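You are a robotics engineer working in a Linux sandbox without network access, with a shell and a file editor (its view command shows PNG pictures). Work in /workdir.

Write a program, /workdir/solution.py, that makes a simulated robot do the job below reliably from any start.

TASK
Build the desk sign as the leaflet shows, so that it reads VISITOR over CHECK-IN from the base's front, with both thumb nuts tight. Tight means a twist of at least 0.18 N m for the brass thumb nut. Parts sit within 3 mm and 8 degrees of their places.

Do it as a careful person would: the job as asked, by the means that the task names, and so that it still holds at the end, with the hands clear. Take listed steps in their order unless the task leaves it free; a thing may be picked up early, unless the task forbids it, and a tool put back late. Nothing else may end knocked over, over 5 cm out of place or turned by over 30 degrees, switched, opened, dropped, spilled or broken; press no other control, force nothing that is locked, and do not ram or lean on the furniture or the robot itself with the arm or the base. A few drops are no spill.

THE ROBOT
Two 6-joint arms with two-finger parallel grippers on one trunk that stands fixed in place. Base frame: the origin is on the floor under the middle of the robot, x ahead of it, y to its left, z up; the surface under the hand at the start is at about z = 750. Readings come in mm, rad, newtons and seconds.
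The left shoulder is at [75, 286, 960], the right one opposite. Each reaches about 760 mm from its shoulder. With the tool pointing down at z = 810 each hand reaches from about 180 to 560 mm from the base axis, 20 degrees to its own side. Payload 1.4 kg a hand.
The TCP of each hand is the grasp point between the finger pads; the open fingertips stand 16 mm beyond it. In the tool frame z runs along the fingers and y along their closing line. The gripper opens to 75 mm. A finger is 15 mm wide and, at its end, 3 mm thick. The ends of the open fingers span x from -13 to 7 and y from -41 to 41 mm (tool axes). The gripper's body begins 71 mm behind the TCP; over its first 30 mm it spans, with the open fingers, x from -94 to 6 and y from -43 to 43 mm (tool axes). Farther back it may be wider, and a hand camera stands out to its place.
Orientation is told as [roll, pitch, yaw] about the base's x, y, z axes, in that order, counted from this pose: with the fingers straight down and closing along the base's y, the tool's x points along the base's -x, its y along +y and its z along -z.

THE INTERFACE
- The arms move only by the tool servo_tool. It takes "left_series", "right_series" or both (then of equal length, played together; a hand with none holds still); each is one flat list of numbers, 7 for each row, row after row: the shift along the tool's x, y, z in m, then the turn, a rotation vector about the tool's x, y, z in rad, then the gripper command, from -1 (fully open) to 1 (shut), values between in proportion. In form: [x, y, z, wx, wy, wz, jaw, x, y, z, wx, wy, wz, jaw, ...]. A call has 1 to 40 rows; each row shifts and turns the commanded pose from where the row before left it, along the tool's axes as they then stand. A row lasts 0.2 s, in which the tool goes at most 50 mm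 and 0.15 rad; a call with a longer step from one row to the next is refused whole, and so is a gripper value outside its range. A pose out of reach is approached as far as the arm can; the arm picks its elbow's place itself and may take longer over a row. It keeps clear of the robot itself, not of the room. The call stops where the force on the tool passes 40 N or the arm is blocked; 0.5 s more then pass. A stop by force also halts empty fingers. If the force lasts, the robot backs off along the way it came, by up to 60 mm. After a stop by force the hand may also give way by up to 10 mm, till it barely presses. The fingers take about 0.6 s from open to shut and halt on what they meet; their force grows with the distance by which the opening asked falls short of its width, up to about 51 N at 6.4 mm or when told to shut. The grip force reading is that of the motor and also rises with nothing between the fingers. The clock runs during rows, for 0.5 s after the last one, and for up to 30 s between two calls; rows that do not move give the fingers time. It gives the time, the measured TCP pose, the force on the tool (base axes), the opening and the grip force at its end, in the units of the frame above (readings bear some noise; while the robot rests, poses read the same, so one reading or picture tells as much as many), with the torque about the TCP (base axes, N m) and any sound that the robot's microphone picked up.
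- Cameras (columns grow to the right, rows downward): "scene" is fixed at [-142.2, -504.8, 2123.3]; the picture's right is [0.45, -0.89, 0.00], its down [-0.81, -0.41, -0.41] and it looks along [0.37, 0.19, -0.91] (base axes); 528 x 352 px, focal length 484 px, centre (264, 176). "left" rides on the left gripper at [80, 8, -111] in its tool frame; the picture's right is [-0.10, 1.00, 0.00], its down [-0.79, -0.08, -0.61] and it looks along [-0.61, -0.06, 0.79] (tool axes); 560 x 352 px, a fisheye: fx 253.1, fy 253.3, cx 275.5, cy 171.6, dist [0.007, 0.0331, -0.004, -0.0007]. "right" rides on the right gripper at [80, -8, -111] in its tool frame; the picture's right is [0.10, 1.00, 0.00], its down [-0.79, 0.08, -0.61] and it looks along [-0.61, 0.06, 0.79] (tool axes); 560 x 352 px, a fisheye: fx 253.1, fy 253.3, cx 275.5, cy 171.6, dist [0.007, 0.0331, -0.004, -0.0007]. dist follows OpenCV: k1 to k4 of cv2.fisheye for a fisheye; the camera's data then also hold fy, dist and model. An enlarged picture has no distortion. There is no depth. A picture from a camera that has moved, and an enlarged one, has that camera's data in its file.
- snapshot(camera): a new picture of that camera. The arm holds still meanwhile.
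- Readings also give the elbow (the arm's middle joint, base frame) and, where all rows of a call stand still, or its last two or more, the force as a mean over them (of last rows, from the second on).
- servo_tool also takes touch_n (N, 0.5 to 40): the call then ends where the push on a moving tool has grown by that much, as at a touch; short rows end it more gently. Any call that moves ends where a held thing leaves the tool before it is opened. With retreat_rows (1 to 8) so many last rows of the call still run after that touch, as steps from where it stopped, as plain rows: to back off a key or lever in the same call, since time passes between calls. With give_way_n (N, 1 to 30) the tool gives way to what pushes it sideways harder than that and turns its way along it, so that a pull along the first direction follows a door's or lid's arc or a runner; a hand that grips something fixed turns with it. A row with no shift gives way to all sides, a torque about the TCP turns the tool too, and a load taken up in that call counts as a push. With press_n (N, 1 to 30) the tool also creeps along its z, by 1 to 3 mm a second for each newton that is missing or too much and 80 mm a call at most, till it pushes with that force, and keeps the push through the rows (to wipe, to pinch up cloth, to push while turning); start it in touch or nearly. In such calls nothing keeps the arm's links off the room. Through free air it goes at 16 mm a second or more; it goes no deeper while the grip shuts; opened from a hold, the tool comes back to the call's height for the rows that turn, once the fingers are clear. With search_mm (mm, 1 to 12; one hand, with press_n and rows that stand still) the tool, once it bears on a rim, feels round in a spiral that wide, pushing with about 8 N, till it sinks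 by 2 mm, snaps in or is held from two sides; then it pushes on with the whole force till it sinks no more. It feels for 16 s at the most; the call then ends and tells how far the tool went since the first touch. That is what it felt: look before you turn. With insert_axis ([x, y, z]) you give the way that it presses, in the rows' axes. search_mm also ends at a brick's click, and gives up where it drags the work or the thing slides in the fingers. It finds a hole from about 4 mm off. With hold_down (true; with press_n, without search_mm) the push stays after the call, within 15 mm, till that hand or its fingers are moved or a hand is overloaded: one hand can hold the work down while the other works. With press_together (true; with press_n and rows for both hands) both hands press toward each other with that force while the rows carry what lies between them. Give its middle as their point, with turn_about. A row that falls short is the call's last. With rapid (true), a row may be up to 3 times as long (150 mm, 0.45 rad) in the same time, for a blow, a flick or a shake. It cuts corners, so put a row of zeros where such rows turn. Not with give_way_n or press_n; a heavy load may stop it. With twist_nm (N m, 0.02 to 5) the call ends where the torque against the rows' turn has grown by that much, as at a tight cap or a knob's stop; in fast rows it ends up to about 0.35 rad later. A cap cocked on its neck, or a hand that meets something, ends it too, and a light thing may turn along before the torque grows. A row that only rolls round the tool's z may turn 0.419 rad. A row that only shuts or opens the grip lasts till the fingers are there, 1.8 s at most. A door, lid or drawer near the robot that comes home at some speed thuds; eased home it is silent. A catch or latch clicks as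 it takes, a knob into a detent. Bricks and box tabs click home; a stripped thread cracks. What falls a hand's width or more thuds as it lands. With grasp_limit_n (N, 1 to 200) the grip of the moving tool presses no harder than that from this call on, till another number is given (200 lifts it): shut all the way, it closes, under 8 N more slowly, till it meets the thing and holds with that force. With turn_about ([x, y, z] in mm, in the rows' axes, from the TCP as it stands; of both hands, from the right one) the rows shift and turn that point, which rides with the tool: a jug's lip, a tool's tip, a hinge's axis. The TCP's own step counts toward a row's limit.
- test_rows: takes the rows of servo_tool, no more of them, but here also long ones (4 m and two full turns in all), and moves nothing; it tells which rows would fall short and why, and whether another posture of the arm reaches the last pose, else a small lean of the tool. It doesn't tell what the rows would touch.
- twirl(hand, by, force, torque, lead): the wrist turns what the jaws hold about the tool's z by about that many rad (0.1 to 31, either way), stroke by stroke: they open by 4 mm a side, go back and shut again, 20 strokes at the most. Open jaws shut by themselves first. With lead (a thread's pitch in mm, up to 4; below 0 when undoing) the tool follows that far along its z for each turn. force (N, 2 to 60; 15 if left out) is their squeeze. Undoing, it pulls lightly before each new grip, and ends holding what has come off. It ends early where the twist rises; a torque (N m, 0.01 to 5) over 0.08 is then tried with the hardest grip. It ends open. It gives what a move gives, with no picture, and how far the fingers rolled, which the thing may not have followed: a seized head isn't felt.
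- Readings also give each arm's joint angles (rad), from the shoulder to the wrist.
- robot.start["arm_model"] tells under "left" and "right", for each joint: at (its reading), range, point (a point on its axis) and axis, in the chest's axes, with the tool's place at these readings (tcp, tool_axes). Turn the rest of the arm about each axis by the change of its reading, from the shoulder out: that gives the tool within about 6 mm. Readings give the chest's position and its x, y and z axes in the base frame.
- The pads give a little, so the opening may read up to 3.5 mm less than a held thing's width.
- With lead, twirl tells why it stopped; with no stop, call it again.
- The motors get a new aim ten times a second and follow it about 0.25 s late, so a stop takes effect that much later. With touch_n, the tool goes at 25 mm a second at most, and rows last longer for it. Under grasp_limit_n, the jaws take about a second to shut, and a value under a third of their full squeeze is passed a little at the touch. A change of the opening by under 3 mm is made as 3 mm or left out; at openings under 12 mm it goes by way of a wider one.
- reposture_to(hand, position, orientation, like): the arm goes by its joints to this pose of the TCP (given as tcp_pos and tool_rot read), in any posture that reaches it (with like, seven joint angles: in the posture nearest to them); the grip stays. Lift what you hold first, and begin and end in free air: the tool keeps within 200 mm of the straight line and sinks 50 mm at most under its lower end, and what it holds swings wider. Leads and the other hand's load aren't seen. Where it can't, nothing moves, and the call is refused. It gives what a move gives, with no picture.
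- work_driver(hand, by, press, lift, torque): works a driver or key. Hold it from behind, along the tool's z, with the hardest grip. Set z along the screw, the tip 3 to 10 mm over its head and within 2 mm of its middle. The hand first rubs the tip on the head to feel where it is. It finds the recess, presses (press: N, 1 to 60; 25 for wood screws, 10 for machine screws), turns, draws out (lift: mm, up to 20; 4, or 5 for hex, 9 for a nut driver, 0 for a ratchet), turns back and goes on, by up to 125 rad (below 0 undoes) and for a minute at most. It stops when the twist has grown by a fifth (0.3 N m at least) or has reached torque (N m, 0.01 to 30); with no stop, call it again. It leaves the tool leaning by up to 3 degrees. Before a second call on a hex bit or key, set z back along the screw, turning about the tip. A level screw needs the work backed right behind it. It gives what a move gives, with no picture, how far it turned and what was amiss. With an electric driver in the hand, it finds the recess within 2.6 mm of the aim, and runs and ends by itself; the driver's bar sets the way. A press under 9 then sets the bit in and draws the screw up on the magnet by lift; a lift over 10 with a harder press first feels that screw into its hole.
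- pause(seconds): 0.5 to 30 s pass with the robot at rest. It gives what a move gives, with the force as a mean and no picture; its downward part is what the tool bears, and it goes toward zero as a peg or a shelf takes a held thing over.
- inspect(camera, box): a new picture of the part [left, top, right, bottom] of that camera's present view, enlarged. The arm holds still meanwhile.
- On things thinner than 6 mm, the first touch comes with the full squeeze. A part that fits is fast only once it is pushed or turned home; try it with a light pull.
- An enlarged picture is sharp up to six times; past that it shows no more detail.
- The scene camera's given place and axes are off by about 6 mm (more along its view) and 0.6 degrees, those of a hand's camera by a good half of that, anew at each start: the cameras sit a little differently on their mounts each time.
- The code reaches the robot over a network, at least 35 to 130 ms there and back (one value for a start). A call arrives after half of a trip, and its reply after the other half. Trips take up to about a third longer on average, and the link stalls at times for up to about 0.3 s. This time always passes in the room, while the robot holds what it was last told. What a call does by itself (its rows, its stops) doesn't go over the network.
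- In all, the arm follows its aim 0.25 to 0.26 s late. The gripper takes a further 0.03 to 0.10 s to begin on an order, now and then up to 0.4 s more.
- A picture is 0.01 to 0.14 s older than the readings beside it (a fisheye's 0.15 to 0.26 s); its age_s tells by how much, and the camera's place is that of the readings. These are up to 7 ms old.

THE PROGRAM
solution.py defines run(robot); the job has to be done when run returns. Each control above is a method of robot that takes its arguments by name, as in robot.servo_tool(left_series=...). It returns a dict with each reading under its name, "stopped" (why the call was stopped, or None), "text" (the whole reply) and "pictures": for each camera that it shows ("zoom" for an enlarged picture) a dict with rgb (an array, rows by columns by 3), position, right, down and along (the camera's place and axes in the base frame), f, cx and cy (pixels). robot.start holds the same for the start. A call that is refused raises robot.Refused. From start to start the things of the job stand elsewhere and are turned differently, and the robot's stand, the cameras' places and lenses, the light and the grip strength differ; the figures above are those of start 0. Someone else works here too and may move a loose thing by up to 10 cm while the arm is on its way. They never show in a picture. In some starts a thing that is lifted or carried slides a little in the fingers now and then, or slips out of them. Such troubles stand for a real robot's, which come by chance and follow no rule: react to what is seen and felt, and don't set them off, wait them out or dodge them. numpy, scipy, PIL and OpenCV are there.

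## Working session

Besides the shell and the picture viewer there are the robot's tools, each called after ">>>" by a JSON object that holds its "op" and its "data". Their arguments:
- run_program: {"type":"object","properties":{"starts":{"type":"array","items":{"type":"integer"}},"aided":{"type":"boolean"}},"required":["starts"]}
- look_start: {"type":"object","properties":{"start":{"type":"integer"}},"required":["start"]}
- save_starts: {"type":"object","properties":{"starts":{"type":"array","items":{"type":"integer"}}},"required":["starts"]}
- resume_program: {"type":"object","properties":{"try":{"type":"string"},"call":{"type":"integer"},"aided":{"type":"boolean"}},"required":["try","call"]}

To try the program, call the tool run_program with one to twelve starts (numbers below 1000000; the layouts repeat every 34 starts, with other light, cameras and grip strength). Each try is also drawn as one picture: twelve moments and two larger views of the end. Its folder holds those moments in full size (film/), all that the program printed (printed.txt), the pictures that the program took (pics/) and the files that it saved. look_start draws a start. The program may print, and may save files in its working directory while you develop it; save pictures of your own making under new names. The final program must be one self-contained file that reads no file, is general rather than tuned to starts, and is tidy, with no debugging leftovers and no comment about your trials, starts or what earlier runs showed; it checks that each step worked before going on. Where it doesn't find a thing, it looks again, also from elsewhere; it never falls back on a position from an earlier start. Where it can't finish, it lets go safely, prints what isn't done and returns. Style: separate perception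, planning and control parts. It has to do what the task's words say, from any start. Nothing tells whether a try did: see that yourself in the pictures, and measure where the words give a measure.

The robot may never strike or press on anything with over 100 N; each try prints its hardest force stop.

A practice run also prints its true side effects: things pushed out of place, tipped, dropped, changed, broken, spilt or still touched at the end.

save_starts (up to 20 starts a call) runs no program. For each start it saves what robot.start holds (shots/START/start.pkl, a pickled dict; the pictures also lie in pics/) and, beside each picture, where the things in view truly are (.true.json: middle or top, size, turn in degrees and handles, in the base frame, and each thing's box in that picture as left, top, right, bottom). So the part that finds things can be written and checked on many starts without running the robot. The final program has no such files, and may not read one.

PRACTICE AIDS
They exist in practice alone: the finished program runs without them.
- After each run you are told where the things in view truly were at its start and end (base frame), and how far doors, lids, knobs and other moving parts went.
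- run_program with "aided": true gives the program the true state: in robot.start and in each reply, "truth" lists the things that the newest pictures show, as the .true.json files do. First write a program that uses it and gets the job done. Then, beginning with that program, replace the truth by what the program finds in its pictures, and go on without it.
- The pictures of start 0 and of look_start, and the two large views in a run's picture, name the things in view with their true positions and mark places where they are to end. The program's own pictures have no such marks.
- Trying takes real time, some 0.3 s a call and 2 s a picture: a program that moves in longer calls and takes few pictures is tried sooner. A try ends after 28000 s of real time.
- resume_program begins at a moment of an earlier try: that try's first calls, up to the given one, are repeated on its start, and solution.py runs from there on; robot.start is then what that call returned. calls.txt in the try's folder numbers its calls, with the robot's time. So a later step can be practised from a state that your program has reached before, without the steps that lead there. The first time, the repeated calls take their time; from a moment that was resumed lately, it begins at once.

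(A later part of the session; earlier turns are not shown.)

```bash
cd /workdir; cat src/30_shapes.py src/40_picture.py src/45_adjust.py
```

```text
# ======================================================================================
# Models: the things of the job and the gripper
# ======================================================================================
# Every part's x points away from the reader, its y to the reader's left and its z up.

DESK = 750.0
TILE = np.array([12.0, 30.0, 48.0])
SLOT_SIZE, SLOT_PITCH, SLOT_DEPTH = (13.2, 31.2), 34.0, 7.0
LOWER_ROW, UPPER_ROW = "CHECK-IN", "VISITOR"
HALF_LENGTH, POST_Y = 168.0, 152.0
PLATE_TOP, BASE_TOP = 6.0, 22.0
POST_STEPS = ((8.5, 63.5), (6.0, 119.5), (3.0, 143.5))
POST_TIP = POST_STEPS[-1][1]
NUT_HEAD, NUT_COLLAR, NUT_SEAT = (12.7, -3.0, 8.0), (9.5, -8.0, -3.0), 137.5
TRAY_TOP, TRAY_FLOOR, CRADLE_TOP = 11.0, 5.0, 14.0

# What tells the inner side of an edge from the outer one; from RIDGE on any change will do.
BLUE, WARM, BRASS, BRIGHT, DARK, DIM, RIDGE, BORE = range(8)
Edges = namedtuple("Edges", "points along inward cue")


def join_edges(parts):
    parts = [Edges(np.zeros((0, 3)), np.zeros((0, 3)), np.zeros((0, 3)), np.zeros(0, int)), *parts]
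    return Edges(*(np.concatenate(column) for column in zip(*parts)))


def line_edge(start, end, inward, cue, step=3.0, trim=1.5):
    start, end = np.array(start, float), np.array(end, float)
    length = np.linalg.norm(end - start)
    along = (end - start) / length
    count = max(2, int(length / step))
    points = start + np.linspace(trim, length - trim, count)[:, None] * along
    return Edges(points, np.tile(along, (count, 1)), np.tile(inward, (count, 1)) * 1.0,
                 np.full(count, cue))


def ring_edge(radius, height, centre, cue, outside=False, count=16):
    points = circle(radius, height, count, centre)
    radial = circle(1, 0, count)
    return Edges(points, np.cross(UP, radial), radial if outside else -radial, np.full(count, cue))


def box_outline(eye, low, high, cue, step, bevel=0.0, pinched=None):
    """The edges of a box that bound it as seen from the eye. If it is pinched along an axis, all
    edges in view that run from finger to finger count, and the more."""
    bounds, axes, parts = np.array([low, high], float), np.eye(3), []
    facing = np.array([eye < bounds[0], eye > bounds[1]])
    for a, b, c in ((0, 1, 2), (0, 2, 1), (1, 2, 0)):
        for i, j in itertools.product((0, 1), (0, 1)):
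            faces = int(facing[i, a]) + facing[j, b]
            if faces == 1 or (faces == 2 and c == pinched):
                inward = (1 - 2 * i) * axes[a] + (1 - 2 * j) * axes[b]
                corner = bounds[i, a] * axes[a] + bounds[j, b] * axes[b] + bevel * inward
                style = (DIM if faces == 1 else RIDGE, np.ptp(bounds[:, c]) / 20) if c == pinched else (cue, step)
                parts.append(line_edge(*corner + bounds[:, c, None] * axes[c], inward, *style))
    return parts


def cylinder_outline(eye, radius, bottom, top, centre, cue, step=3.0):
    offset = eye[:2] - centre
    if np.linalg.norm(offset) < radius + 3:
        return []
    parts = []
    for side in (-1, 1):
        angle = heading(offset) + side * np.arccos(radius / np.linalg.norm(offset))
        radial = np.array([np.cos(angle), np.sin(angle), 0])
        foot = np.r_[centre, 0] + radius * radial
        parts.append(line_edge(foot + bottom * UP, foot + top * UP, -radial, cue, step))
    return parts


def slot_y(index, count):
    return ((count - 1) / 2 - index) * SLOT_PITCH


def slot_rims(count, height):
    x, y = np.array(SLOT_SIZE) / 2
    parts = []
    for middle in slot_y(np.arange(count), count):
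        for s in (-1, 1):
            parts.append(line_edge((s * x, middle - y, height), (s * x, middle + y, height),
                                   (s, 0, 0), BRIGHT, 5.0, 3.0))
            parts.append(line_edge((-x, middle + s * y, height), (x, middle + s * y, height),
                                   (0, s, 0), BRIGHT, 3.0, 2.5))
    return parts


class Thing:
    """A rigid part: its pose, its convex pieces and the edges by which it is seen."""

    solids, pinched = (), None

    def __init__(self, pose):
        self.pose = pose

    @property
    def bulk(self):
        """The pieces that a hand keeps clear of."""
        return self.solids

    @property
    def corners(self):
        return transform(self.pose, np.concatenate([solid.corners for solid in self.solids]))

    @property
    def place(self):
        return self.pose[:3, 3]

    def distance(self, points):
        local = transform(inverse(self.pose), points)
        return np.min([solid.distance(local) for solid in self.solids], axis=0)


class Tile(Thing):
    """Its origin is its middle; the letter is on the face toward -x."""

    solids = (Solid.box(-TILE / 2, TILE / 2),)
    radius, colour, name = 30.0, "blue", "a tile"
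    core = box_corners((-2, -9, -17), (2, 9, 17))
    letter = None

    @property
    def aliases(self):
        """Turns that leave it looking the same, as far as is known."""
        same = self.letter is None or self.letter in SAME_UPSIDE_DOWN
        return [np.eye(4), *[frame(rot_x(np.pi))] * same]

    def pose_like(self, other):
        """Of the poses in which it fills the same room, the one most like another."""
        poses = [self.pose @ np.diag([x, y, x * y, 1]) for x in (1, -1) for y in (1, -1)]
        return max(poses, key=lambda pose: np.trace(pose[:3, :3].T @ other[:3, :3]))

    def outline(self, eye):
        return join_edges(box_outline(eye, -TILE / 2, TILE / 2, BLUE, 3.0, 0.25, self.pinched))


class Nut(Thing):
    """Its origin is its middle; z runs from the collar to the knurled head."""

    solids = (Solid.cylinder(*NUT_HEAD), Solid.cylinder(*NUT_COLLAR))
    radius, colour, name = 16.0, "brass", "a thumb nut"
    core = circle(8, 3, 8)
    aliases = [frame(rot_z(angle * DEG)) for angle in range(0, 360, 15)]

    def pose_like(self, other):
        """Its pose with its y level, so that the fingers can close along it."""
        axis = self.pose[:3, 2]
        level = unit(np.cross(UP, axis)) if abs(axis[2]) < 0.9999 else other[:3, 1] * (1, 1, 0)
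        return frame(np.c_[np.cross(unit(level), axis), unit(level), axis], self.place)

    def outline(self, eye):
        parts = []
        for radius, bottom, top in (NUT_HEAD, NUT_COLLAR):
            parts += cylinder_outline(eye, radius, bottom, top, (0, 0), BRASS, 2.0)
            for height, up in ((bottom, -1), (top, 1)):
                ring = ring_edge(radius, height, (0, 0), BRASS, count=32)
                bounds = ((eye[2] - height) * up > 0) != (((ring.points - eye) * ring.inward).sum(1) > 0)
                ring = ring._replace(inward=ring.inward - up * UP)
                parts.append(Edges(*(column[bounds] for column in ring)))
        edges = join_edges(parts)
        beyond = eye + 2 * (edges.points - 0.5 * edges.inward - eye)
        bounds = ~np.any([solid.hides(eye, beyond) for solid in self.solids], axis=0)
        bores = [ring_edge(3.1, height, (0, 0), BORE, count=24)
                 for height in (NUT_HEAD[2], NUT_COLLAR[1]) if unit(eye - height * UP)[2] * np.sign(height) > 0.25]
        return join_edges([Edges(*(column[bounds] for column in edges)), *bores])


class Tray(Thing):
    """A flat block with a grid of slots and the peg for a nut."""

    solids = (Solid.box((-100, -85, 0), (100, 85, TRAY_TOP)),
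              *(Solid.cylinder(2.5, TRAY_TOP, TRAY_TOP + 9, (-75, y)) for y in (-52, 0)))
    slots = [(x, y) for x in (75, 0) for y in (-52, 0, 52)] + [(-75, 52)]
    radius = 135.0


class Cradle(Thing):
    """A plate with two bars, across which the rails lie side by side."""

    solids = (Solid.box((-52, -98, 0), (52, 98, 4)),
              *(Solid.box((-52, y - 8, 0), (52, y + 8, CRADLE_TOP)) for y in (-90, 90)))
    radius = 115.0


class Leaflet(Thing):
    """A leaning board; its origin is the middle of its foot."""

    face = frame(rot_y(30 * DEG))
    solids = (Solid(np.r_[transform(face, box_corners((0, -212, 0), (6, 212, 308))),
                          box_corners((0, -212, 0), (170, 212, 0))]),)
    radius = 380.0
    plan_middle, plan_half = np.array([0, -100, 51.0]), np.array([0, 92.4, 22.4])

    def outline(self, eye):
        """The edges of the sign's dark plan, which is printed at the lower right."""
        ways = np.array([(0, -1, -1), (0, 1, -1), (0, 1, 1), (0, -1, 1)])
        corners = transform(self.face, self.plan_middle + ways * self.plan_half)
        return join_edges([line_edge(a, b, corners.mean(0) - (a + b) / 2, DARK, 5.0)
                           for a, b in zip(corners, np.roll(corners, 1, 0))])


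class Stand(Thing):
    """The slab on which the robot's arms stand; it reaches over the desk's edge."""

    bounds = ((-100, -435, 800), (160, 435, 860))
    solids = (Solid.box(*bounds), Solid.cylinder(60, 860, 1010, (60, -300)),
              Solid.cylinder(60, 860, 1010, (60, 300)))
    radius = 1200.0

    def outline(self, eye):
        edges = join_edges(box_outline(eye, *self.bounds, DARK, 15.0))
        return Edges(*(column[edges.points[:, 0] > 90] for column in edges))


class Base(Thing):
    """Its origin is on the desk, under the middle of the row of slots."""

    radius = 230.0
    posts = [(0.0, -POST_Y), (0.0, POST_Y)]
    strip = ((-20, -HALF_LENGTH, PLATE_TOP), (20, HALF_LENGTH, BASE_TOP))
    solids = (Solid.box(*strip), Solid.box((-45, -172, 0), (45, 172, PLATE_TOP)),
              *(Solid.cylinder(radius, BASE_TOP, top, post)
                for post in posts for radius, top in POST_STEPS))
    bulk = (*solids, *(Solid.cylinder(6, BASE_TOP, POST_TIP, post) for post in posts))
    row, height = LOWER_ROW, BASE_TOP
    rims = slot_rims(len(row), height)

    def outline(self, eye):
        parts = box_outline(eye, *self.strip, WARM, 8.0) + self.rims
        for post in self.posts:
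            bottom = BASE_TOP
            for radius, top in POST_STEPS:
                parts += cylinder_outline(eye, radius, bottom, top - 1, post, WARM)
                bottom = top
        return join_edges(parts)


class Rail(Thing):
    """Its origin is the middle of its underside."""

    radius, colour, row = 170.0, "wood", UPPER_ROW
    core = np.c_[np.tile((-9, 9), 12), np.linspace(-160, 160, 24), np.full(24, 9)]
    aliases = [np.eye(4), frame(rot_z(np.pi))]

    def __init__(self, pose, slotted):
        super().__init__(pose)
        self.slotted, self.name = slotted, "the slotted rail" if slotted else "the top rail"
        self.seat = POST_STEPS[0 if slotted else 1][1]
        self.height, self.hole = (14.0, 6.65) if slotted else (10.0, 3.75)
        self.bounds = ((-14, -HALF_LENGTH, 0), (14, HALF_LENGTH, self.height))
        self.solids = (Solid.box(*self.bounds),)
        self.rims = [ring_edge(self.hole, self.height, post, BRIGHT, True) for post in Base.posts]
        if slotted:
            self.rims += slot_rims(len(self.row), self.height)

    def outline(self, eye):
        return join_edges(box_outline(eye, *self.bounds, WARM, 8.0) + self.rims)


class Fingertips(Thing):
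    """The open fingers as their own camera sees them; they tell how it is mounted."""

    def __init__(self, picture):
        self.picture = picture

    @property
    def pose(self):
        return self.picture.tool

    def outline(self, eye):
        parts = []
        for s in (-1, 1):
            parts += [line_edge((6.9, s * 40.15, 12), (7, s * 43.65, -8), (0, -s, 0), DARK, 2, 0),
                      line_edge((7, s * 46.8, -18), (7, s * 57.7, -44), (0, -s, 0), DARK, 2.8, 0),
                      line_edge((-14.2, s * 37.5, 6), (-30.2, s * 37.5, -18), (0, s, 0), DARK, 2.8, 0),
                      line_edge((5.9, s * 38.5, 16), (5.9, s * 39.3, 16), (0, 0, -1), DARK, 0.25, 0)]
        return join_edges(parts)


FINGER_SECTIONS = ((16, -8, 3), (-10, -26, 6.5), (-48, -58, 22), (-60, -94, 23))


@functools.lru_cache(maxsize=None)
def gripper_solids(gap):
    """The fingers and the body, in the tool's frame."""
    def slab(z, back, thickness, side):
        return [(x, side * (gap / 2 + t), z) for x in (back, 7) for t in (0, thickness)]

    fingers = [Solid(slab(*lower, side) + slab(*upper, side))
               for side in (-1, 1) for lower, upper in zip(FINGER_SECTIONS, FINGER_SECTIONS[1:])]
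    width = max(43, gap / 2 + 23)
    return fingers + [Solid.box((-94, -width, -101), (7, width, -60)),
                      Solid.cylinder(32, -200, -101, (-44, 0))]


def arc(centre, radii, start, end):
    angles = np.linspace(start, end, 24) * DEG
    return list(np.c_[np.cos(angles), np.sin(angles)] * radii + centre)


STROKES = {
    "-": [[(-5, 0), (5, 0)]],
    "C": [arc((1, 0), (8.3, 11.7), 35, 325)],
    "E": [[(7, 11.5), (-6.5, 11.5), (-6.5, -11.5), (7, -11.5)], [(-6.5, 0), (4.5, 0)]],
    "H": [[(-7.3, 11.5), (-7.3, -11.5)], [(7.3, 11.5), (7.3, -11.5)], [(-7.3, 0), (7.3, 0)]],
    "I": [[(0, 11.5), (0, -11.5)]],
    "K": [[(-6.5, 11.5), (-6.5, -11.5)], [(7.3, 11.5), (-6.5, -2)], [(-2, 2), (7.5, -11.5)]],
    "N": [[(-7.3, -11.5), (-7.3, 11.5), (7.3, -11.5), (7.3, 11.5)]],
    "O": [arc((0, 0), (8.3, 11.7), 0, 360)],
    "R": [[(-6, -11.5), (-6, 11.5), *arc((1, 5.7), 5.8, 90, -90), (-6, 0)], [(0, 0), (7, -11.5)]],
    "S": [arc((0, 5.8), (6.5, 5.8), 25, 270) + arc((0, -5.8), (6.5, 5.8), 90, -155)],
    "T": [[(-8, 11.5), (8, 11.5)], [(0, 11.5), (0, -11.5)]],
    "V": [[(-8.3, 11.5), (0, -11.5), (8.3, 11.5)]],
}
SAME_UPSIDE_DOWN = "-HINOS"


# ======================================================================================
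# Perception: pictures
# ======================================================================================

# For each cue: the weights of the log colours, the least level inside, the least step across the
# edge, the pixels by which the edge shows too far inward, and its roughness in mm.
CUES = np.array([(-1, 0, 1, 0.1, 0.15, 0.17, 0.12),
                 (1, 0, -1, 0.25, 0.18, 0.15, 0.12),
                 (0, 1, -1, 0.15, 0.1, 0.17, 0.4),
                 (0.33, 0.33, 0.33, -9, 0.12, -0.25, 0.12),
                 (-0.33, -0.33, -0.33, -9, 0.3, 0, 0.12),
                 (-1, 0, 0, -9, 0.2, 0, 0.3),
                 (0, 0, 0, -9, 0.2, 0, 0.3),
                 (0, 0, 0, -9, 0.3, 0, 0.12)])
CUE_WEIGHTS, (CUE_LEVEL, CUE_CONTRAST, CUE_BIAS, CUE_ROUGHNESS) = CUES[:, :3], CUES[:, 3:].T

Sighting = namedtuple("Sighting", "picture thing points normals expected")


def camera_pose(data):
    u, _, vt = np.linalg.svd(np.array([data["right"], data["down"], data["along"]], float).T)
    return frame(u @ vt, data["position"])


def sample(image, pixels):
    """Values of an image at pixel places of any shape."""
    count = pixels.size // 2
    flat = np.resize(np.clip(pixels, -9, 9999).astype(np.float32), (count // 1000 + 1, 1000, 2))
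    values = cv2.remap(image.astype(np.float32), flat, None, cv2.INTER_LINEAR)
    return values.reshape(-1, *image.shape[2:])[:count].reshape(pixels.shape[:-1] + image.shape[2:])


class Picture:
    """A picture of a hand camera, with the arm's state in which it was taken."""
< truncated lines 353-420 >
...)
        if self.distortion is not None:
            inside &= np.linalg.norm(pixels - self.centre, axis=-1) < 284 - border
        return inside

    def behind_gripper(self, points, margin):
        eye = self.arm.true_mount[:3, 3]
        local = transform(inverse(self.tool), points)
        return np.any([s.hides(eye, local, margin) for s in gripper_solids(round(self.gap))], 0)

    def logs(self):
        """Logarithms of the colours; the desk is neutral."""
        return np.log(cv2.GaussianBlur(self.rgb.astype(np.float32), (0, 0), 0.7) + 6) - self.white

    def mask(self, name):
        if name not in self.masks:
            self.masks[name] = getattr(self, "_mask_" + name)().astype(np.uint8)
        return self.masks[name]

    def _mask_open(self):
        height, width = self.rgb.shape[:2]
        pixels = np.stack(np.meshgrid(np.arange(1.5, width, 4), np.arange(1.5, height, 4)), -1)
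        far = transform(self.pose, 500 * self.rays(pixels))
        free = self.in_frame(pixels, 1) & ~self.behind_gripper(far, 3.0)
        return cv2.resize(free.astype(np.uint8), (width, height), interpolation=cv2.INTER_NEAREST)

    def _mask_blue(self):
        blue = (self.logs() @ CUE_WEIGHTS[BLUE] > 0.21).astype(np.uint8)
        disc = cv2.getStructuringElement(cv2.MORPH_ELLIPSE, (int(self.focal[0] / 80) * 2 + 1,) * 2)
        return ndimage.binary_fill_holes(cv2.morphologyEx(blue, cv2.MORPH_CLOSE, disc))

    def _mask_brass(self):
        red, green, blue = np.moveaxis(self.logs(), 2, 0)
        return (green - blue > 0.6) & (green - blue > 1.3 * (red - green))

    def _mask_wood(self):
        return (self.logs() @ CUE_WEIGHTS[WARM] > 0.27) & (self.mask("brass") == 0)

    def shows(self, name, points):
        """Whether the points are in view, and whether they have that colour there."""
        return self.shows_at(name, self.project(points))

    def shows_at(self, name, pixels):
        pixels = np.rint(pixels).astype(int)
        column = np.clip(pixels[..., 0], 0, self.rgb.shape[1] - 1)
        row = np.clip(pixels[..., 1], 0, self.rgb.shape[0] - 1)
        seen = (column == pixels[..., 0]) & (row == pixels[..., 1])
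        seen &= self.mask("open")[row, column] > 0
        return seen, seen & (self.mask(name)[row, column] > 0)

    def hidden(self, points, things, margin=0.5):
        hidden = np.zeros(points.shape[:-1], bool)
        for thing in things:
            back = inverse(thing.pose)
            eye, local = transform(back, self.eye), transform(back, points)
            near = np.linalg.norm(np.cross(unit(local - eye), eye), axis=-1) < thing.radius + 2
            if near.any():
                for solid in thing.solids:
                    hidden[near] |= solid.hides(eye, local[near], margin)
        return hidden

    def sight(self, thing, reach, others=()):
        """Find the thing's edges within `reach` mm of where they are expected."""
        edges = thing.outline(transform(inverse(thing.pose), self.eye))
        points = transform(thing.pose, edges.points)
        pixels = self.project(points)
        keep = self.in_frame(pixels, 5)
        if keep.any() and thing.solids:
            keep[keep] = ~(self.behind_gripper(points[keep], 1.0)
                           | self.hidden(points[keep], [thing], -0.4)
                           | self.hidden(points[keep], [o for o in others if o is not thing]))
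        edges, points, pixels = Edges(*(c[keep] for c in edges)), points[keep], pixels[keep]
        if not keep.any():
            return Sighting(self, thing, points, points, 0)
        axes = thing.pose[:3, :3].T
        along = unit(self.project(points + 0.1 * edges.along @ axes) - pixels)
        across = along[:, ::-1] * [1, -1]
        inner = self.project(points + 0.1 * edges.inward @ axes) - pixels
        across *= np.where((inner * across).sum(1) < 0, -1, 1)[:, None]
        distance = np.linalg.norm(points - self.eye, axis=1)
        window = np.clip(reach * self.focal[0] / distance, 1.5, 40)
        offset, found = self._search(pixels, across, window, edges.cue)
        pixels = pixels + (offset - CUE_BIAS[edges.cue])[:, None] * across
        normals = unit(np.cross(self.rays(pixels), self.rays(pixels + along)))
        normals /= np.hypot(0.4 / self.focal[0], CUE_ROUGHNESS[edges.cue] / distance)[:, None]
        return Sighting(self, thing, edges.points[found], normals[found], len(points))

    def _search(self, pixels, across, window, cue):
        """The step of the right kind along each search line, to a fraction of a pixel."""
        steps = np.arange(-np.ceil(window.max()) - 3, np.ceil(window.max()) + 3.1, 0.5)
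        lines = pixels[:, None] + steps[:, None] * across[:, None]
        along = across[:, None, ::-1] * [1, -1]
        strips = sample(self.rgb, np.stack([lines - along, lines, lines + along]))
        colours = strips.mean(0)
        askew = np.linalg.norm(ndimage.gaussian_filter1d(strips[2] - strips[0], 1.6, axis=1), axis=2) / 4
        slope = np.linalg.norm(ndimage.gaussian_filter1d(colours, 1.6, axis=1, order=1), axis=2)
        logs = ndimage.gaussian_filter1d(np.log(colours + 6) - self.white, 1.0, axis=1)
        inner, outer, cue = np.roll(logs, -3, 1), np.roll(logs, 3, 1), cue[:, None]
        contrast = np.where(cue >= RIDGE, np.linalg.norm(inner - outer, axis=2),
                            ((inner - outer) * CUE_WEIGHTS[cue]).sum(2))
        good = (slope >= np.roll(slope, 1, 1)) & (slope > np.roll(slope, -1, 1)) & (slope > 1.0)
        good &= (contrast > CUE_CONTRAST[cue]) & ((inner * CUE_WEIGHTS[cue]).sum(2) > CUE_LEVEL[cue])
        good &= (cue < RIDGE) | (askew < 0.5 * slope)
        if BLUE in cue:
            good &= (cue != BLUE) | (np.roll(sample(self.mask("blue"), lines), 5, 1) < 0.5)
        good &= (np.abs(steps) <= window[:, None]) & self.in_frame(lines, 2)
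        score = good * np.sqrt(slope) * contrast * np.exp(-(steps / window[:, None])**2)
        best, rows = np.clip(score.argmax(1), 1, len(steps) - 2), np.arange(len(pixels))
        before, peak, after = (slope[rows, best + k] for k in (-1, 0, 1))
        fraction = (before - after) / np.minimum(2 * (before - 2 * peak + after), -1e-6)
        return steps[best] + 0.5 * np.clip(fraction, -1, 1), good[rows, best]


def balance_white(pictures):
    """The colour cast of one camera, from the bright grey surfaces below it."""
    casts = []
    for picture in pictures:
        logs = picture.logs()[10:130, 150:410].reshape(-1, 3) + picture.white
        logs = logs[logs.mean(1) > np.median(logs.mean(1))]
        casts.append(np.median(logs - logs[:, 1:2], axis=0))
    return np.median(casts, axis=0).astype(np.float32)


# ======================================================================================
# Perception: fitting arms and things to what is seen
# ======================================================================================

# How far a picture's pose may be off: in the survey to which the arm is fitted, and elsewhere.
WOBBLE, UNSURE = np.r_[[0.08 * DEG] * 3, [0.35] * 3], np.r_[[0.3 * DEG] * 3, [0.6] * 3]
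FREE = np.r_[[30 * DEG] * 3, [30.0] * 3]
LEVEL = np.r_[1e-5, 1e-5, 30 * DEG, 30.0, 30.0, 10.0]
ON_LEVEL = np.r_[LEVEL[:5], 1e-3]
UPRIGHT = np.r_[0.3 * DEG, 0.3 * DEG, 30 * DEG, 30.0, 30.0, 3.0]
SPOT_HEIGHT, SPOT_SPREAD = DESK + 28, 6.0


def spread_along(pose, spread):
    """A spread that is given in a pose's own axes."""
    return np.kron(np.eye(2), pose[:3, :3]) * spread


def misfit(sighting):
    """Errors of a sighting, and how they change with the camera's and the thing's twist."""
    picture, thing = sighting.picture, sighting.thing
    world = transform(thing.pose, sighting.points)
    local = (world - picture.eye) @ picture.pose[:3, :3]
    normals = sighting.normals / np.linalg.norm(local, axis=1, keepdims=True)
    turned = normals @ picture.pose[:3, :3].T
    return ((normals * local).sum(1), -np.c_[np.cross(local, normals), normals],
            np.c_[np.cross(world - thing.place, turned), turned])


def agreement(sightings):
    """About the share of the expected edge points that were found where they belong."""
    good = sum(np.exp(-(misfit(s)[0] / 3)**2).sum() for s in sightings if len(s.points))
    return good / max(sum(s.expected for s in sightings), 1)


def adjust(sightings, loose, arms=(), wobble=WOBBLE, rounds=4, tolerance=1.5):
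    """Robust least squares over arm errors, single pictures' poses and things' poses.

    `loose` maps each thing that may move to its expected pose and the spread about it: six
    numbers for the base's axes, or a matrix whose columns are the twists of one spread.
    """
    loose = {thing: (pose, np.diag(spread) if spread.ndim == 1 else spread)
             for thing, (pose, spread) in loose.items()}
    sightings = [s for s in sightings if len(s.points)]
    pictures = [] if wobble is None else list(dict.fromkeys(s.picture for s in sightings))
    columns, size = {}, 0
    for key, count in [*((a, len(Arm.SPREAD)) for a in arms), *((k, 6) for k in [*pictures, *loose])]:
        columns[key] = np.arange(size, size + count)
        size += count
    for _ in range(rounds):
        matrix, gradient = np.eye(size), np.zeros(size)
        for arm in arms:
            gradient[columns[arm]] = (arm.errors - Arm.TYPICAL) / Arm.SPREAD
        for picture in pictures:
            gradient[columns[picture]] = picture.wobble / wobble
        for thing, (expected, spread) in loose.items():
            gradient[columns[thing]] = np.linalg.solve(spread, difference(expected, thing.pose))
        for sighting in sightings:
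            picture, thing = sighting.picture, sighting.thing
            errors, by_camera, by_thing = misfit(sighting)
            blocks = []
            if isinstance(thing, Fingertips):
                blocks.append((columns[picture.arm][Arm.MOUNT], by_camera * Arm.SPREAD[Arm.MOUNT]))
            else:
                if picture in columns:
                    blocks.append((columns[picture], by_camera * wobble))
                if picture.arm in columns:
                    if picture.response is None:
                        picture.response = picture.arm.camera_response(picture.joints, picture.preload)
                    blocks.append((columns[picture.arm], by_camera @ picture.response))
                if thing in loose:
                    blocks.append((columns[thing], by_thing @ loose[thing][1]))
            if not blocks:
                continue
            index = np.concatenate([b[0] for b in blocks])
            slopes = np.concatenate([b[1] for b in blocks], axis=1)
            weighted = slopes.T / (1 + (errors / tolerance)**2)
            matrix[np.ix_(index, index)] += weighted @ slopes
            gradient[index] += weighted @ errors
        step = -np.linalg.solve(matrix, gradient)
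        for arm in arms:
            arm.assume(arm.errors + step[columns[arm]] * Arm.SPREAD)
        for picture in pictures:
            picture.wobble = picture.wobble + step[columns[picture]] * wobble
            picture.update()
        for thing, (_, spread) in loose.items():
            thing.pose = nudged(thing.pose, spread @ step[columns[thing]])


def refine(thing, pictures, others, reaches, spread=FREE, far=520.0, wobble=None):
    """Fit a thing's pose to its edges in pictures whose poses stay; gives the agreement."""
    pictures = [copy.copy(p) for p in pictures if np.linalg.norm(p.eye - thing.place) < far]
    expected, sightings = thing.pose, []
    for reach in reaches:
        sightings = [p.sight(thing, reach, others) for p in pictures]
        adjust(sightings, {thing: (expected, spread)}, wobble=wobble, rounds=3, tolerance=max(1.5, reach))
    return agreement(sightings)


def sight_fingers(arm, pictures):
    """Fit the camera's mount to the fingers, which stay dark while all else changes."""
    picture = copy.copy(pictures[0])
    picture.rgb = np.sort([p.rgb for p in pictures], axis=0)[-2]
    for reach in (9, 5, 2.5, 1.5):
        sighting = picture.sight(Fingertips(picture), reach)
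        adjust([sighting], {}, [arm], tolerance=max(1.5, 2 * reach))
    for other in pictures:
        other.update()
    return sighting


def tile_spots(picture):
    """Middles of the blue patches that have a tile's size, as pixels."""
    count, labels, stats, middles = cv2.connectedComponentsWithStats(picture.mask("blue"))
    cut = np.bincount(labels[picture.mask("open") == 0], minlength=count) > 0
    distance = np.linalg.norm(picture.on_level(middles, SPOT_HEIGHT) - picture.eye, axis=1)
    area = stats[:, cv2.CC_STAT_AREA] * (distance / picture.focal[0])**2
    return middles[~cut & (distance < 520) & (area > 250) & (area < 2200)]


def align_roughly(arm, pictures):
    """Fit an arm's errors so that the tiles fall on the same spots in all its pictures."""
    spots = [tile_spots(p) for p in pictures]
    owner = np.concatenate([np.full(len(s), i) for i, s in enumerate(spots)])
    responses = [p.pose[:3, :3] @ arm.camera_response(p.joints, p.preload).reshape(2, 3, -1)
                 for p in pictures]
    free = np.ones(len(Arm.SPREAD), bool)
    free[Arm.MOUNT] = False
    rise = np.zeros(len(owner))
    for width in (22, 18, 15, 12, 10, 8, 6, 5, 4, 4, 3, 3):
        places, slopes, leans = [], [], []
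        for picture, pixels, (turn, move) in zip(pictures, spots, responses):
            rays = picture.on_level(pixels, SPOT_HEIGHT) - picture.eye
            motion = move + np.cross(turn.T, rays[:, None]).transpose(0, 2, 1)
            motion -= (rays / rays[:, 2:])[:, :, None] * motion[:, 2:]
            places.append((picture.eye + rays)[:, :2])
            slopes.append(motion[:, :2] * free)
            leans.append(SPOT_SPREAD * rays[:, :2] / rays[:, 2:])
        places, slopes, leans = map(np.concatenate, (places, slopes, leans))
        lifted = places + leans * rise[:, None]
        first, second = cKDTree(lifted).query_pairs(3 * width, output_type="ndarray").T
        weights = np.exp(-((lifted[first] - lifted[second])**2).sum(1) / (2 * width**2))
        weights *= owner[first] != owner[second]
        links = coo_matrix((weights > 0.3, (first, second)), (len(owner),) * 2).toarray()
        count, group = connected_components(links, directed=False)
        slopes = np.concatenate([slopes, leans[:, :, None] * np.eye(count)[group][:, None]], axis=2)
        slopes = slopes[first] - slopes[second]
        weighted = (slopes * weights[:, None, None] / (3 * width**2)).reshape(-1, slopes.shape[2]).T
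        matrix = np.eye(len(weighted)) + weighted @ slopes.reshape(-1, len(weighted))
        gradient = np.r_[free * (arm.errors - Arm.TYPICAL) / Arm.SPREAD, np.zeros(count)]
        step = -np.linalg.solve(matrix, gradient + weighted @ (places[first] - places[second]).ravel())
        arm.assume(arm.errors + step[:len(free)] * Arm.SPREAD)
        rise = step[len(free):][group]
        for picture in pictures:
            picture.update()
```

```bash
cd /workdir; sed -n 34,105p src/40_picture.py; cat src/55_letters.py src/60_scene.py
```

```text
class Picture:
    """A picture of a hand camera, with the arm's state in which it was taken."""

    def __init__(self, data, arm, command, gap, white):
        self.rgb = np.asarray(data["rgb"], np.uint8)
        self.arm, self.gap = arm, gap
        self.focal = np.array([data["f"], data.get("fy", data["f"])], float)
        self.centre = np.array([data["cx"], data["cy"]], float) - 0.5
        self.distortion = np.array(data["dist"]) if data.get("model") == "fisheye" else None
        self.joints = arm.backward(camera_pose(data) @ inverse(arm.mount))
        self.preload = preload_of(command, self.joints)
        self.white = white
        self.wobble = np.zeros(6)
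        self.masks = {}
        self.response = None
        self.update()

    def update(self):
        self.pose = self.arm.true_camera(self.joints, self.preload) @ twist_frame(self.wobble)
        self.tool = self.pose @ inverse(self.arm.true_mount)
        self.eye = self.pose[:3, 3]

    def seen_from(self, joints):
        """The same lens in another posture, for working out what it would show."""
        view = copy.copy(self)
        view.joints, view.wobble = joints, np.zeros(6)
        view.update()
        return view

    def blind_to(self, things):
        """A copy in which nothing is seen where these small things show."""
        view, free = copy.copy(self), self.mask("open").copy()
        for thing in things:
            grown = thing.corners + 4 * unit(thing.corners - thing.place)
            cv2.fillConvexPoly(free, cv2.convexHull(self.project(grown).round().astype(np.int32)), 0)
        view.masks = {**self.masks, "open": free}
        return view

    def _bent(self, angles):
        return angles * np.polyval(np.r_[self.distortion[::-1], 1], angles**2)

    def project(self, points):
        return self.pixels((points - self.eye) @ self.pose[:3, :3])

    def pixels(self, local):
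        """Where points show that are given in the camera's axes."""
        if self.distortion is None:
            scale = 1 / np.maximum(local[..., 2], 1e-3)
        else:
            radius = np.maximum(np.hypot(local[..., 0], local[..., 1]), 1e-9)
            scale = self._bent(np.minimum(np.arctan2(radius, local[..., 2]), 1.6)) / radius
        return local[..., :2] * scale[..., None] * self.focal + self.centre

    def rays(self, pixels):
        """Unit sight lines in the camera's axes."""
        plane = (pixels - self.centre) / self.focal
        if self.distortion is None:
            return unit(np.concatenate([plane, np.ones_like(plane[..., :1])], -1))
        radius = np.linalg.norm(plane, axis=-1, keepdims=True)
        table = np.linspace(0, 1.5, 600)
        angle = np.interp(radius, self._bent(table), table)
        return np.concatenate([unit(plane) * np.sin(angle), np.cos(angle)], -1)

    def on_level(self, pixels, height):
        """Where the sight lines of these pixels come down to a height."""
        rays = self.rays(pixels) @ self.pose[:3, :3].T
        return self.eye + rays * (height - self.eye[2]) / np.minimum(rays[..., 2:], -1e-3)

    def in_frame(self, pixels, border=3):
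        inside = np.all((pixels >= border) & (pixels < np.array(self.rgb.shape[1::-1]) - border), -1)
        if self.distortion is not None:
            inside &= np.linalg.norm(pixels - self.centre, axis=-1) < 284 - border


# ======================================================================================
# Perception: the letters
# ======================================================================================

FACE_STEP, GLYPH_HALF, GLYPH_PLAY = 0.5, np.array([12.0, 16.5]), 2.5
HALF_TURNS = frame(rot_x(np.pi)), frame(rot_z(np.pi))


def face_points(half):
    """A grid on a tile's letter face: rows downward, columns to the reader's right."""
    right, down = np.meshgrid(*(np.arange(-h, h + 0.1, FACE_STEP) for h in half))
    return np.stack([np.full_like(right, -TILE[0] / 2 - 0.7), -right, -down], -1)


@functools.lru_cache(maxsize=None)
def glyph(letter):
    spots = -face_points(GLYPH_HALF)[..., 1:] * [1, -1]
    lines = [np.linspace(a, b, 40) for stroke in STROKES[letter] for a, b in zip(stroke, stroke[1:])]
    distance = cKDTree(np.concatenate(lines)).query(spots)[0]
    return (1 / (1 + np.exp((distance - 2.2) / 0.4))).astype(np.float32)


def face_view(picture, pose, others):
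    """A tile's letter face as it would look from straight ahead, and the pixels per mm in the
    worse direction; None if it can't be seen."""
    points = transform(pose, face_points(GLYPH_HALF + GLYPH_PLAY))
    probes, way = points[10:-9:8, 10:-9:8], picture.eye - pose[:3, 3]
    facing = -unit(way) @ pose[:3, 0]
    if facing < 0.2 or not np.all(picture.shows("open", probes)[0] & ~picture.hidden(probes, others)):
        return None, 0.0
    red = sample(picture.rgb[..., 0], picture.project(points))
    return red, facing * picture.focal[0] / np.linalg.norm(way)


def marking(view):
    """How much the brightest marks on a face stand out."""
    low, high = np.percentile(view[12:-12, 12:-12] + 6, (30, 96))
    return np.log(high / low)


def guess_face(tile, pictures, others):
    """Turn a tile's frame so that the face that more likely bears the letter is toward -x."""
    def evidence(pose):
        views = [face_view(picture, pose, others) for picture in pictures]
        view, detail = max(views, key=lambda view: view[1])
        return detail * (min(marking(view), 0.7) - 0.35) if detail else 0.0

    tile.pose = max((tile.pose, tile.pose @ HALF_TURNS[1]), key=evidence)


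def read_face(tile, picture, others):
    """The letter on a tile's -x face and whether it is upside down there; "" for a blank
    face, None if it can't be told."""
    seen = Tile(tile.pose)
    refine(seen, [picture], others, (6, 3, 2), np.r_[[1 * DEG] * 3, 3.0, 3.0, 2.0], 900)
    view, detail = face_view(picture, seen.pose, others)
    if detail < 0.8:
        return None, False
    if marking(view) < 0.25:
        return "", False
    scores = sorted((cv2.matchTemplate(np.rot90(view, 2 * turned).copy(), glyph(letter),
                                       cv2.TM_CCOEFF_NORMED).max(), letter, turned)
                    for letter in STROKES for turned in range(1 + (letter not in SAME_UPSIDE_DOWN)))
    (second, _, _), (best, letter, turned) = scores[-2:]
    return (letter if best > 0.7 and best > second + 0.04 else None), bool(turned)


# ======================================================================================
# Perception: the scene
# ======================================================================================

PART_COUNTS = {Tile: len(LOWER_ROW + UPPER_ROW), Nut: 2, Rail: 2}
ON_SPOT = np.r_[1e-5, 1e-5, 1 * DEG, 3.0, 3.0, 1.0]


class Scene:
    """What is on the desk: the base, other things that stay, loose parts and built-in parts."""

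    def __init__(self, surveys):
        """Fit the arms and all things to the pictures of both arms, the leading arm's first."""
        fingers, bases = zip(*(calibrate_arm(arm, pictures) for arm, pictures in surveys.items()))
        if None in bases:
            raise Trouble("the base is not seen")
        self.base, self.loose, self.built = bases[0], [], []
        for arm, base in zip(surveys, bases):
            arm.carry(self.base.pose @ inverse(base.pose))
        pictures = sum(surveys.values(), [])
        for picture in pictures:
            picture.update()
        self.trays = find_trays(pictures)
        self.fixtures = [*self.trays, *filter(None, [find_leaflet(pictures, self.base)])]
        self.loose += find_rails(pictures, self.base)
        self.loose += find_loose(Tile, pictures, self.things())
        fitted = [self.base, *self.loose]
        for reach in (3, 2):
            sightings = sight_all(pictures, fitted, reach, self.fixtures)
            adjust([*fingers, *sightings], {thing: resting(thing) for thing in fitted}, list(surveys))
        self.loose += find_loose(Nut, pictures, self.things())
        for tile in self.all_loose(Tile):
            guess_face(tile, pictures, self.things(tile))
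        stand = Stand(np.eye(4))
        refine(stand, pictures, [], (20, 10, 5, 3), ON_LEVEL, 1500)
        self.extent = ConvexHull(np.concatenate(
            [thing.corners for thing in [self.base, *self.trays, *self.loose]])[:, :2]).equations
        self.fixtures += [stand, *map(self._cradle_under, self.all_loose(Rail))]

    def _cradle_under(self, rail):
        yaw = np.arctan(np.tan(heading(rail.pose[:3, 0])))
        return Cradle(frame(rot_z(yaw), (*rail.place[:2], DESK)) @ shift(-31 if rail.slotted else 31, 0, 0))

    def things(self, *without):
        return [t for t in [self.base, *self.fixtures, *self.loose, *self.built] if t not in without]

    def all_loose(self, kind):
        return [thing for thing in self.loose if isinstance(thing, kind)]

    def lacks(self, kind):
        return sum(isinstance(thing, kind) for thing in self.things()) < PART_COUNTS[kind]

    def in_the_way(self):
        """The loose things that lie where the sign is being built."""
        room = Solid.box((-36, -HALF_LENGTH - 2, BASE_TOP - 2), (36, HALF_LENGTH + 2, POST_TIP))
        return [t for t in self.loose if room.distance(transform(inverse(self.base.pose), t.corners)).min() < 0]

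    def neighbours(self, thing):
        """The loose tiles and nuts near a thing, the nearest first."""
        near = [t for t in self.loose if t is not thing and not isinstance(t, Rail) and thing.distance(t.place) < 110]
        return sorted(near, key=lambda other: thing.distance(other.place))

    def forget(self, thing):
        self.loose = [t for t in self.loose if t is not thing]
        self.built = [t for t in self.built if t is not thing]

    def build_in(self, thing, pose):
        self.forget(thing)
        self.built.append(thing)
        thing.pose = pose

    def gone(self, pictures, views):
        """The loose things whose colour is missing where they should be."""
        def is_gone(thing):
            core = transform(thing.pose, thing.core)
            count, share = poll(pictures, thing.colour, core, 400.0, self.things(thing))
            return count.mean() >= 0.8 * views and share[count > 0].mean() < 0.55

        return [thing for thing in self.loose if is_gone(thing)]

    def update(self, pictures):
        """Forget what is gone, and find what is lacking."""
        for thing in self.gone(pictures, 2):
            self.forget(thing)
        if self.lacks(Rail):
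            known = [thing.slotted for thing in self.things() if isinstance(thing, Rail)]
            self.loose += [rail for rail in find_rails(pictures, self.base) if rail.slotted not in known]
        for tile in find_loose(Tile, pictures, self.things(), least=0.45, wobble=UNSURE):
            guess_face(tile, pictures, self.things())
            self.loose.append(tile)
        if self.lacks(Nut):
            self.loose += find_loose(Nut, pictures, self.things(), least=0.45, wobble=UNSURE)

    def confirm(self, thing, picture):
        """Correct a loose thing's place by a close picture; it must be about where it was."""
        before = thing.pose
        spread = np.r_[LEVEL[:5], 0.5] * (1, 1, 0.2, 0.3, 0.3, 1)
        fit = refine(thing, [picture], self.things(), (7, 4, 2), spread)
        turn, move = np.linalg.norm(difference(before, thing.pose).reshape(2, 3), axis=1)
        if fit < 0.5 or turn > 12 * DEG or move > 10:
            raise Trouble(f"{thing.name} is not where it was", thing)

    def as_seen(self, thing, picture, *without):
        """A copy of a fixed thing, placed as it lies for the camera that took this picture."""
        seen = copy.copy(thing)
        if refine(seen, [picture], self.things(thing, *without), (4, 2, 1), ON_SPOT) < 0.3:
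            raise Trouble("the sign is not seen where it should be")
        return seen

    def rise(self, thing, point, host, picture):
        """How far a point of a built-in part is seen over its place; inf if the part isn't there."""
        seen = copy.copy(thing)
        seen.pose = expected = self.as_seen(host, picture).pose @ inverse(host.pose) @ thing.pose
        lever = max(np.linalg.norm(point), 60.0)
        spread = np.r_[2.0 / lever, 1 * DEG, 0.5 / lever, 0.5, 2.0, 3.0]
        fit = refine(seen, [picture], self.things(thing), (6, 3, 1.5), spread)
        return (transform(seen.pose, point) - transform(expected, point))[2] if fit > 0.4 else np.inf


def find_in_hand(thing, grip, picture, others):
    """Where a held thing is in the tool's frame; it may have slid along the pads."""
    def fit_from(slide, reaches, scale):
        thing.pose = picture.tool @ twist_frame(slide) @ grip
        spread = np.r_[0.5 * DEG, scale * DEG, 0.5 * DEG, scale, 0.5, scale]
        fit = refine(thing, [picture], others, reaches, spread_along(picture.tool, spread))
        return fit, thing.pose

    best = fit_from(np.zeros(6), (3, 2, 1), 1.0)
    if best[0] < 0.7:
        slides = [np.array([0, turn * DEG, 0, x, 0, z])
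                  for turn in (0, -15, 15) for x, z in ((0, 0), (-6, 0), (6, 0), (0, -6), (0, 6), (0, 12))]
        other = max((fit_from(slide, (6, 3, 2, 1), 3.0) for slide in slides), key=lambda found: found[0])
        best = other if other[0] > best[0] + 0.1 else best
    fit, thing.pose = best
    if fit < 0.35:
        raise Trouble(f"{thing.name} is not seen in the hand")
    return inverse(picture.tool) @ thing.pose
```

```bash
cd /workdir; cat src/70_plan.py
```

```text
# ======================================================================================
# Planning: free space and routes
# ======================================================================================

APPROACHES, LIFTS = (70.0, 50.0, 35.0), (35.0, 20.0)
TIGHT, ROOMY = 2.0, 16.0
LEVERS = np.array([400.0, 400.0, 350.0, 240.0, 170.0, 60.0])
CARRY_POSTURE = np.array([0.0, 0.1, 1.6, np.pi - 1.7, 0.0, 0.0])


def surface_points(solid, step):
    """Points on the faces of a solid that is a box, or two rectangles joined by planes."""
    corners = solid.corners.reshape(2, 2, 2, 3)
    shares = [np.linspace(0, 1, int(np.abs(np.diff(corners, axis=k)).max() / step) + 2) for k in range(3)]
    weights = [np.c_[1 - share, share] for share in shares]
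    points = np.einsum("ia,jb,kc,abcx->ijkx", *weights, corners)
    outer = np.ones(points.shape[:3], bool)
    outer[1:-1, 1:-1, 1:-1] = False
    return points[outer]


@functools.lru_cache(maxsize=None)
def gripper_points(gap):
    """Points on the fingers, the body, the wrist and the camera, in the tool's frame."""
    *fingers, body, wrist = gripper_solids(gap)
    camera = [Solid.box((-12, -14, -130), (66, 14, -113)), Solid.box((64, -24, -141), (101, 24, -103))]
    rings = [circle(32, z, 12, (-44, 0)) for z in range(-200, -101, 25)]
    return np.concatenate([*(surface_points(finger, 7.0) for finger in fingers),
                           *(surface_points(piece, 9.0) for piece in [body, *camera]), *rings])


def load_points(thing, grip):
    """Points on a held thing, in the tool's frame."""
    points = [s.corners if len(s.corners) > 8 else surface_points(s, 8.0) for s in thing.solids]
    return transform(grip, np.concatenate(points))


class Obstacles:
    """The desk and the convex pieces of some things, for quick questions of distance."""

    def __init__(self, things):
        pieces = [(thing.pose, solid) for thing in things for solid in thing.bulk]
        corners = [transform(pose, solid.corners) for pose, solid in pieces]
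        self.low, self.high = np.array([(c.min(0), c.max(0)) for c in corners]).transpose(1, 0, 2)
        self.planes = [solid.planes @ inverse(pose) for pose, solid in pieces]

    def clearance(self, points, limit=40.0):
        """The least distance from the points to anything, up to a limit."""
        low, high = points.min(0), points.max(0)
        room = min(limit, low[2] - DESK)
        gaps = np.maximum(self.low - high, low - self.high).max(1)
        for k in np.flatnonzero(gaps < max(room, 0)):
            reach = max(room, 0)
            near = points[points[:, 2] < self.high[k, 2] + reach]
            near = near[np.all((near > self.low[k] - reach) & (near < self.high[k] + reach), 1)]
            if len(near):
                room = min(room, (near @ self.planes[k][:, :3].T + self.planes[k][:, 3]).max(1).min())
        return room

    def allow_links(self, arm, joints):
        skeleton = arm.skeleton(joints)
        return self.clearance(np.r_[np.linspace(skeleton[1], skeleton[2], 6), skeleton[3:]], 51.0) > 50

    def allow(self, arm, joints, points, needed):
        """Whether a posture keeps the tool's points that far from all, and the links clear."""
        return (self.clearance(transform(arm.true_tool(joints), points), needed + 1) > needed
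                and self.allow_links(arm, joints))

    def allow_leg(self, arm, start, end, points, needed):
        """The same for the straight way between two postures."""
        count = int(np.abs((end - start) * [500, 500, 450, 300, 250, 200]).max() / 12) + 2
        way = np.linspace(start, end, count)[np.argsort(np.arange(count) * 0.618 % 1)]
        return all(self.allow(arm, joints, points, needed) for joints in way)


def backed(tool, distance):
    return tool @ shift(0, 0, -distance)


def roomy_along(arm, joints, path, points, obstacles):
    """The postures of a path that are in roomy space, as far as it is no tighter than its start;
    each with its number."""
    needed = min(obstacles.clearance(transform(arm.true_tool(joints), points)) - 1.5, ROOMY)
    for number, posture in enumerate(path):
        if posture is None or arm.room(posture) < 0.01 or not obstacles.allow_leg(
                arm, joints, posture, points, needed):
            return
        if obstacles.allow(arm, posture, points, ROOMY):
            yield number, posture
        joints = posture


def ways_up(arm, joints, points, obstacles):
    """Ways upward from a posture into roomy space, as (cost, postures)."""
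    tool, heights = arm.true_tool(joints), (20, 45, 75, 110, 150, 190)
    inward = -unit(np.r_[(tool[:3, 3] - arm.foot)[:2], 0])
    ways = [(0.0, [joints])] if obstacles.allow(arm, joints, points, ROOMY) else []
    for lean in (0.0, 0.7, -0.4):
        path = (arm.joints_for(shift(*(height * (UP + lean * inward))) @ tool) for height in heights)
        ways += [(heights[k] * (1 + abs(lean)), [joints, posture])
                 for k, posture in roomy_along(arm, joints, path, points, obstacles)]
    for cost, way in list(ways):
        high = CARRY_POSTURE.copy()
        high[[0, 5]] = way[-1][[0, 5]]
        ways.append((cost + 400, [*way, high]))
    return ways


def ways_out(arm, joints, points, obstacles):
    """Ways that first leave a posture in any direction and then go upward."""
    ways = ways_up(arm, joints, points, obstacles)
    directions = unit(np.random.default_rng(0).normal((0, -0.7, 0, 0, 0, 0), 1, (150, 6))) / LEVERS
    paths = (joints + np.outer((15, 35, 60, 90), direction) for direction in directions)
    exits = (found[-1][1] for found in (list(roomy_along(arm, joints, path, points, obstacles))
                                        for path in paths) if found)
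    for posture in itertools.islice(exits, 4):
        ways += [(cost + 100, [joints, *way]) for cost, way in ways_up(arm, posture, points, obstacles)]
    return ways


def plan_route(arm, start, goal, points, obstacles):
    """The lowest clear route between two postures, as a list of postures; None if none."""
    @functools.lru_cache(maxsize=None)
    def clear(first, second):
        return obstacles.allow_leg(arm, np.array(first), np.array(second), points, ROOMY)

    for escapes in (ways_up, ways_out):
        pairs = itertools.product(*(escapes(arm, end, points, obstacles) for end in (start, goal)))
        for (_, up), (_, down) in sorted(pairs, key=lambda pair: pair[0][0] + pair[1][0]):
            legs = [*(way[-2:] for way in (up, down) if way[-1][1] == CARRY_POSTURE[1]), (up[-1], down[-1])]
            if all(clear(*map(tuple, leg)) for leg in legs):
                return [*up[1:], *down[::-1]]
    return None


# ======================================================================================
# Planning: where to look from
# ======================================================================================

SURVEY = {
    "left": [(440, 220, 975, 95, 0, -10), (270, 160, 985, 75, 0, 0), (380, 40, 975, 40, 0, -12),
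             (290, 30, 985, -15, 0, -10), (260, 130, 960, -80, 0, 0), (450, 130, 960, -90, -15, 10),
             (460, 330, 975, -95, 10, 0), (260, 400, 975, -85, 0, 0), (240, 330, 985, -20, 0, 0)],
    "right": [(290, -230, 985, 0, 0, 0), (250, -60, 975, 30, -8, 0), (400, -120, 975, -60, 0, 15),
              (430, -330, 965, -105, 0, 0), (260, -380, 985, -100, 10, 0), (400, -500, 965, -115, 0, 10),
              (220, -560, 975, -50, -5, 0), (260, -660, 975, 35, 0, 0), (470, -540, 975, 65, 5, -12),
              (250, -440, 960, 75, -10, 0), (430, -300, 950, 95, 0, 0), (330, -140, 945, 100, -20, 0),
              (250, -230, 985, 115, 10, -15)]}
PARKED = {"left": (200, 520, 985, 55), "right": (200, -520, 985, -55)}

Target = namedtuple("Target", "thing points normal facing used apart")


def read_posture(arm, place):
    """The joints for a place given as x, y, z and yaw, pitch, roll in degrees."""
    return arm.backward(tool_down(place[:3], *np.array(place[3:]) * DEG))


def survey_postures(arm, attempt):
    """High postures from which one arm sees its half of the desk; others at each attempt."""
    change = np.array([0.1 * np.sin(2.2 * attempt), 0, 0.03 * (attempt % 3), 0, 0, 0])
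    postures = [read_posture(arm, place) + change for place in SURVEY[arm.side]]
    return [joints * [1, 1, 1, 1, 1, 1 - 0.25 * (attempt % 2)] for joints in postures]


def face_target(tile, used):
    """A tile's letter face, to be seen from ahead, and not again from the places used."""
    return Target(tile, transform(tile.pose, face_points((9, 13))[::13, ::18].reshape(-1, 3)),
                  -tile.pose[:3, 0], (0.4, 1.0), used, 15 * DEG)


def spot_target(thing, place, size, used):
    """What is at a place, to be seen aslant from above, and from another side than before."""
    return Target(thing, place + np.r_[circle(size, 4, 4), [(0, 0, 4)]], UP, (0.55, 0.93), used, 40 * DEG)


class Lookouts:
    """Postures all over the desk from which one arm's camera can look."""

    def __init__(self, arm, lens, base):
        self.arm, self.lens = arm, lens
        reaches = [arm.backward(tool_down((60 + out, arm.foot[1], height), 0, pitch * DEG))
                   for out in (170, 250, 330, 400, 460, 520) for height in (860, 940)
                   for pitch in (-25, 0, 20)]
        postures = np.array([joints + np.array([azimuth, 0, 0, 0, 0, spin]) * DEG for joints in reaches
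                             for azimuth in range(-72, 73, 12) for spin in range(-108, 109, 36)])
        postures = postures[arm.room(postures) > 0.05]
        tools = np.array([arm.true_tool(joints) for joints in postures])
        x, y = tools[:, :2, 3].T
        keep = (x > 170) & (x < base.place[0] + 190) & (np.abs(y - base.place[1]) < 520)
        keep &= y * np.sign(arm.foot[1]) > -220
        self.postures, self.cameras = postures[keep], tools[keep] @ arm.true_mount

    def worths(self, target):
        """How well each lookout shows a target, if nothing is in between."""
        eyes, middle = self.cameras[:, :3, 3], target.points.mean(0)
        local = np.einsum("npi,nij->npj", target.points - eyes[:, None], self.cameras[:, :3, :3])
        good = self.lens.shows_at("open", self.lens.pixels(local))[0].all(1)
        good &= (unit(local)[..., 2] > 0.68).all(1)
        ways, distance = unit(eyes - middle), np.linalg.norm(eyes - middle, axis=1)
        facing = ways @ target.normal
        good &= (facing > target.facing[0]) & (facing < target.facing[1]) & (distance < 520)
        for eye in target.used:
            good &= ways @ unit(eye - middle) < np.cos(target.apart)
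        return good * (1 + np.minimum(facing, 0.7) * 250 / np.maximum(distance, 200))

    def choose(self, targets, scene, joints):
        """The best lookout for these targets: its score, its posture and the targets it shows."""
        worths = np.array([self.worths(target) for target in targets]).T
        effort = (np.abs(self.postures - joints) * [0.4, 0.3, 0.3, 0.2, 0.2, 0.15]).max(1)
        hopes = np.where(worths.any(1), worths.sum(1) - effort, -np.inf)
        obstacles, best = Obstacles(scene.things()), (-np.inf, None, [])
        for k in np.argsort(-hopes)[:300]:
            if hopes[k] <= best[0]:
                break
            if obstacles.allow(self.arm, self.postures[k], gripper_points(MAX_GAP), 30.0):
                view = self.lens.seen_from(self.postures[k])
                shown = [i for i in np.flatnonzero(worths[k])
                         if not view.hidden(targets[i].points, scene.things(targets[i].thing), 1.5).any()]
                score = worths[k, shown].sum() - effort[k]
                if shown and score > best[0]:
                    best = score, self.postures[k], [targets[i] for i in shown]
        return best
```

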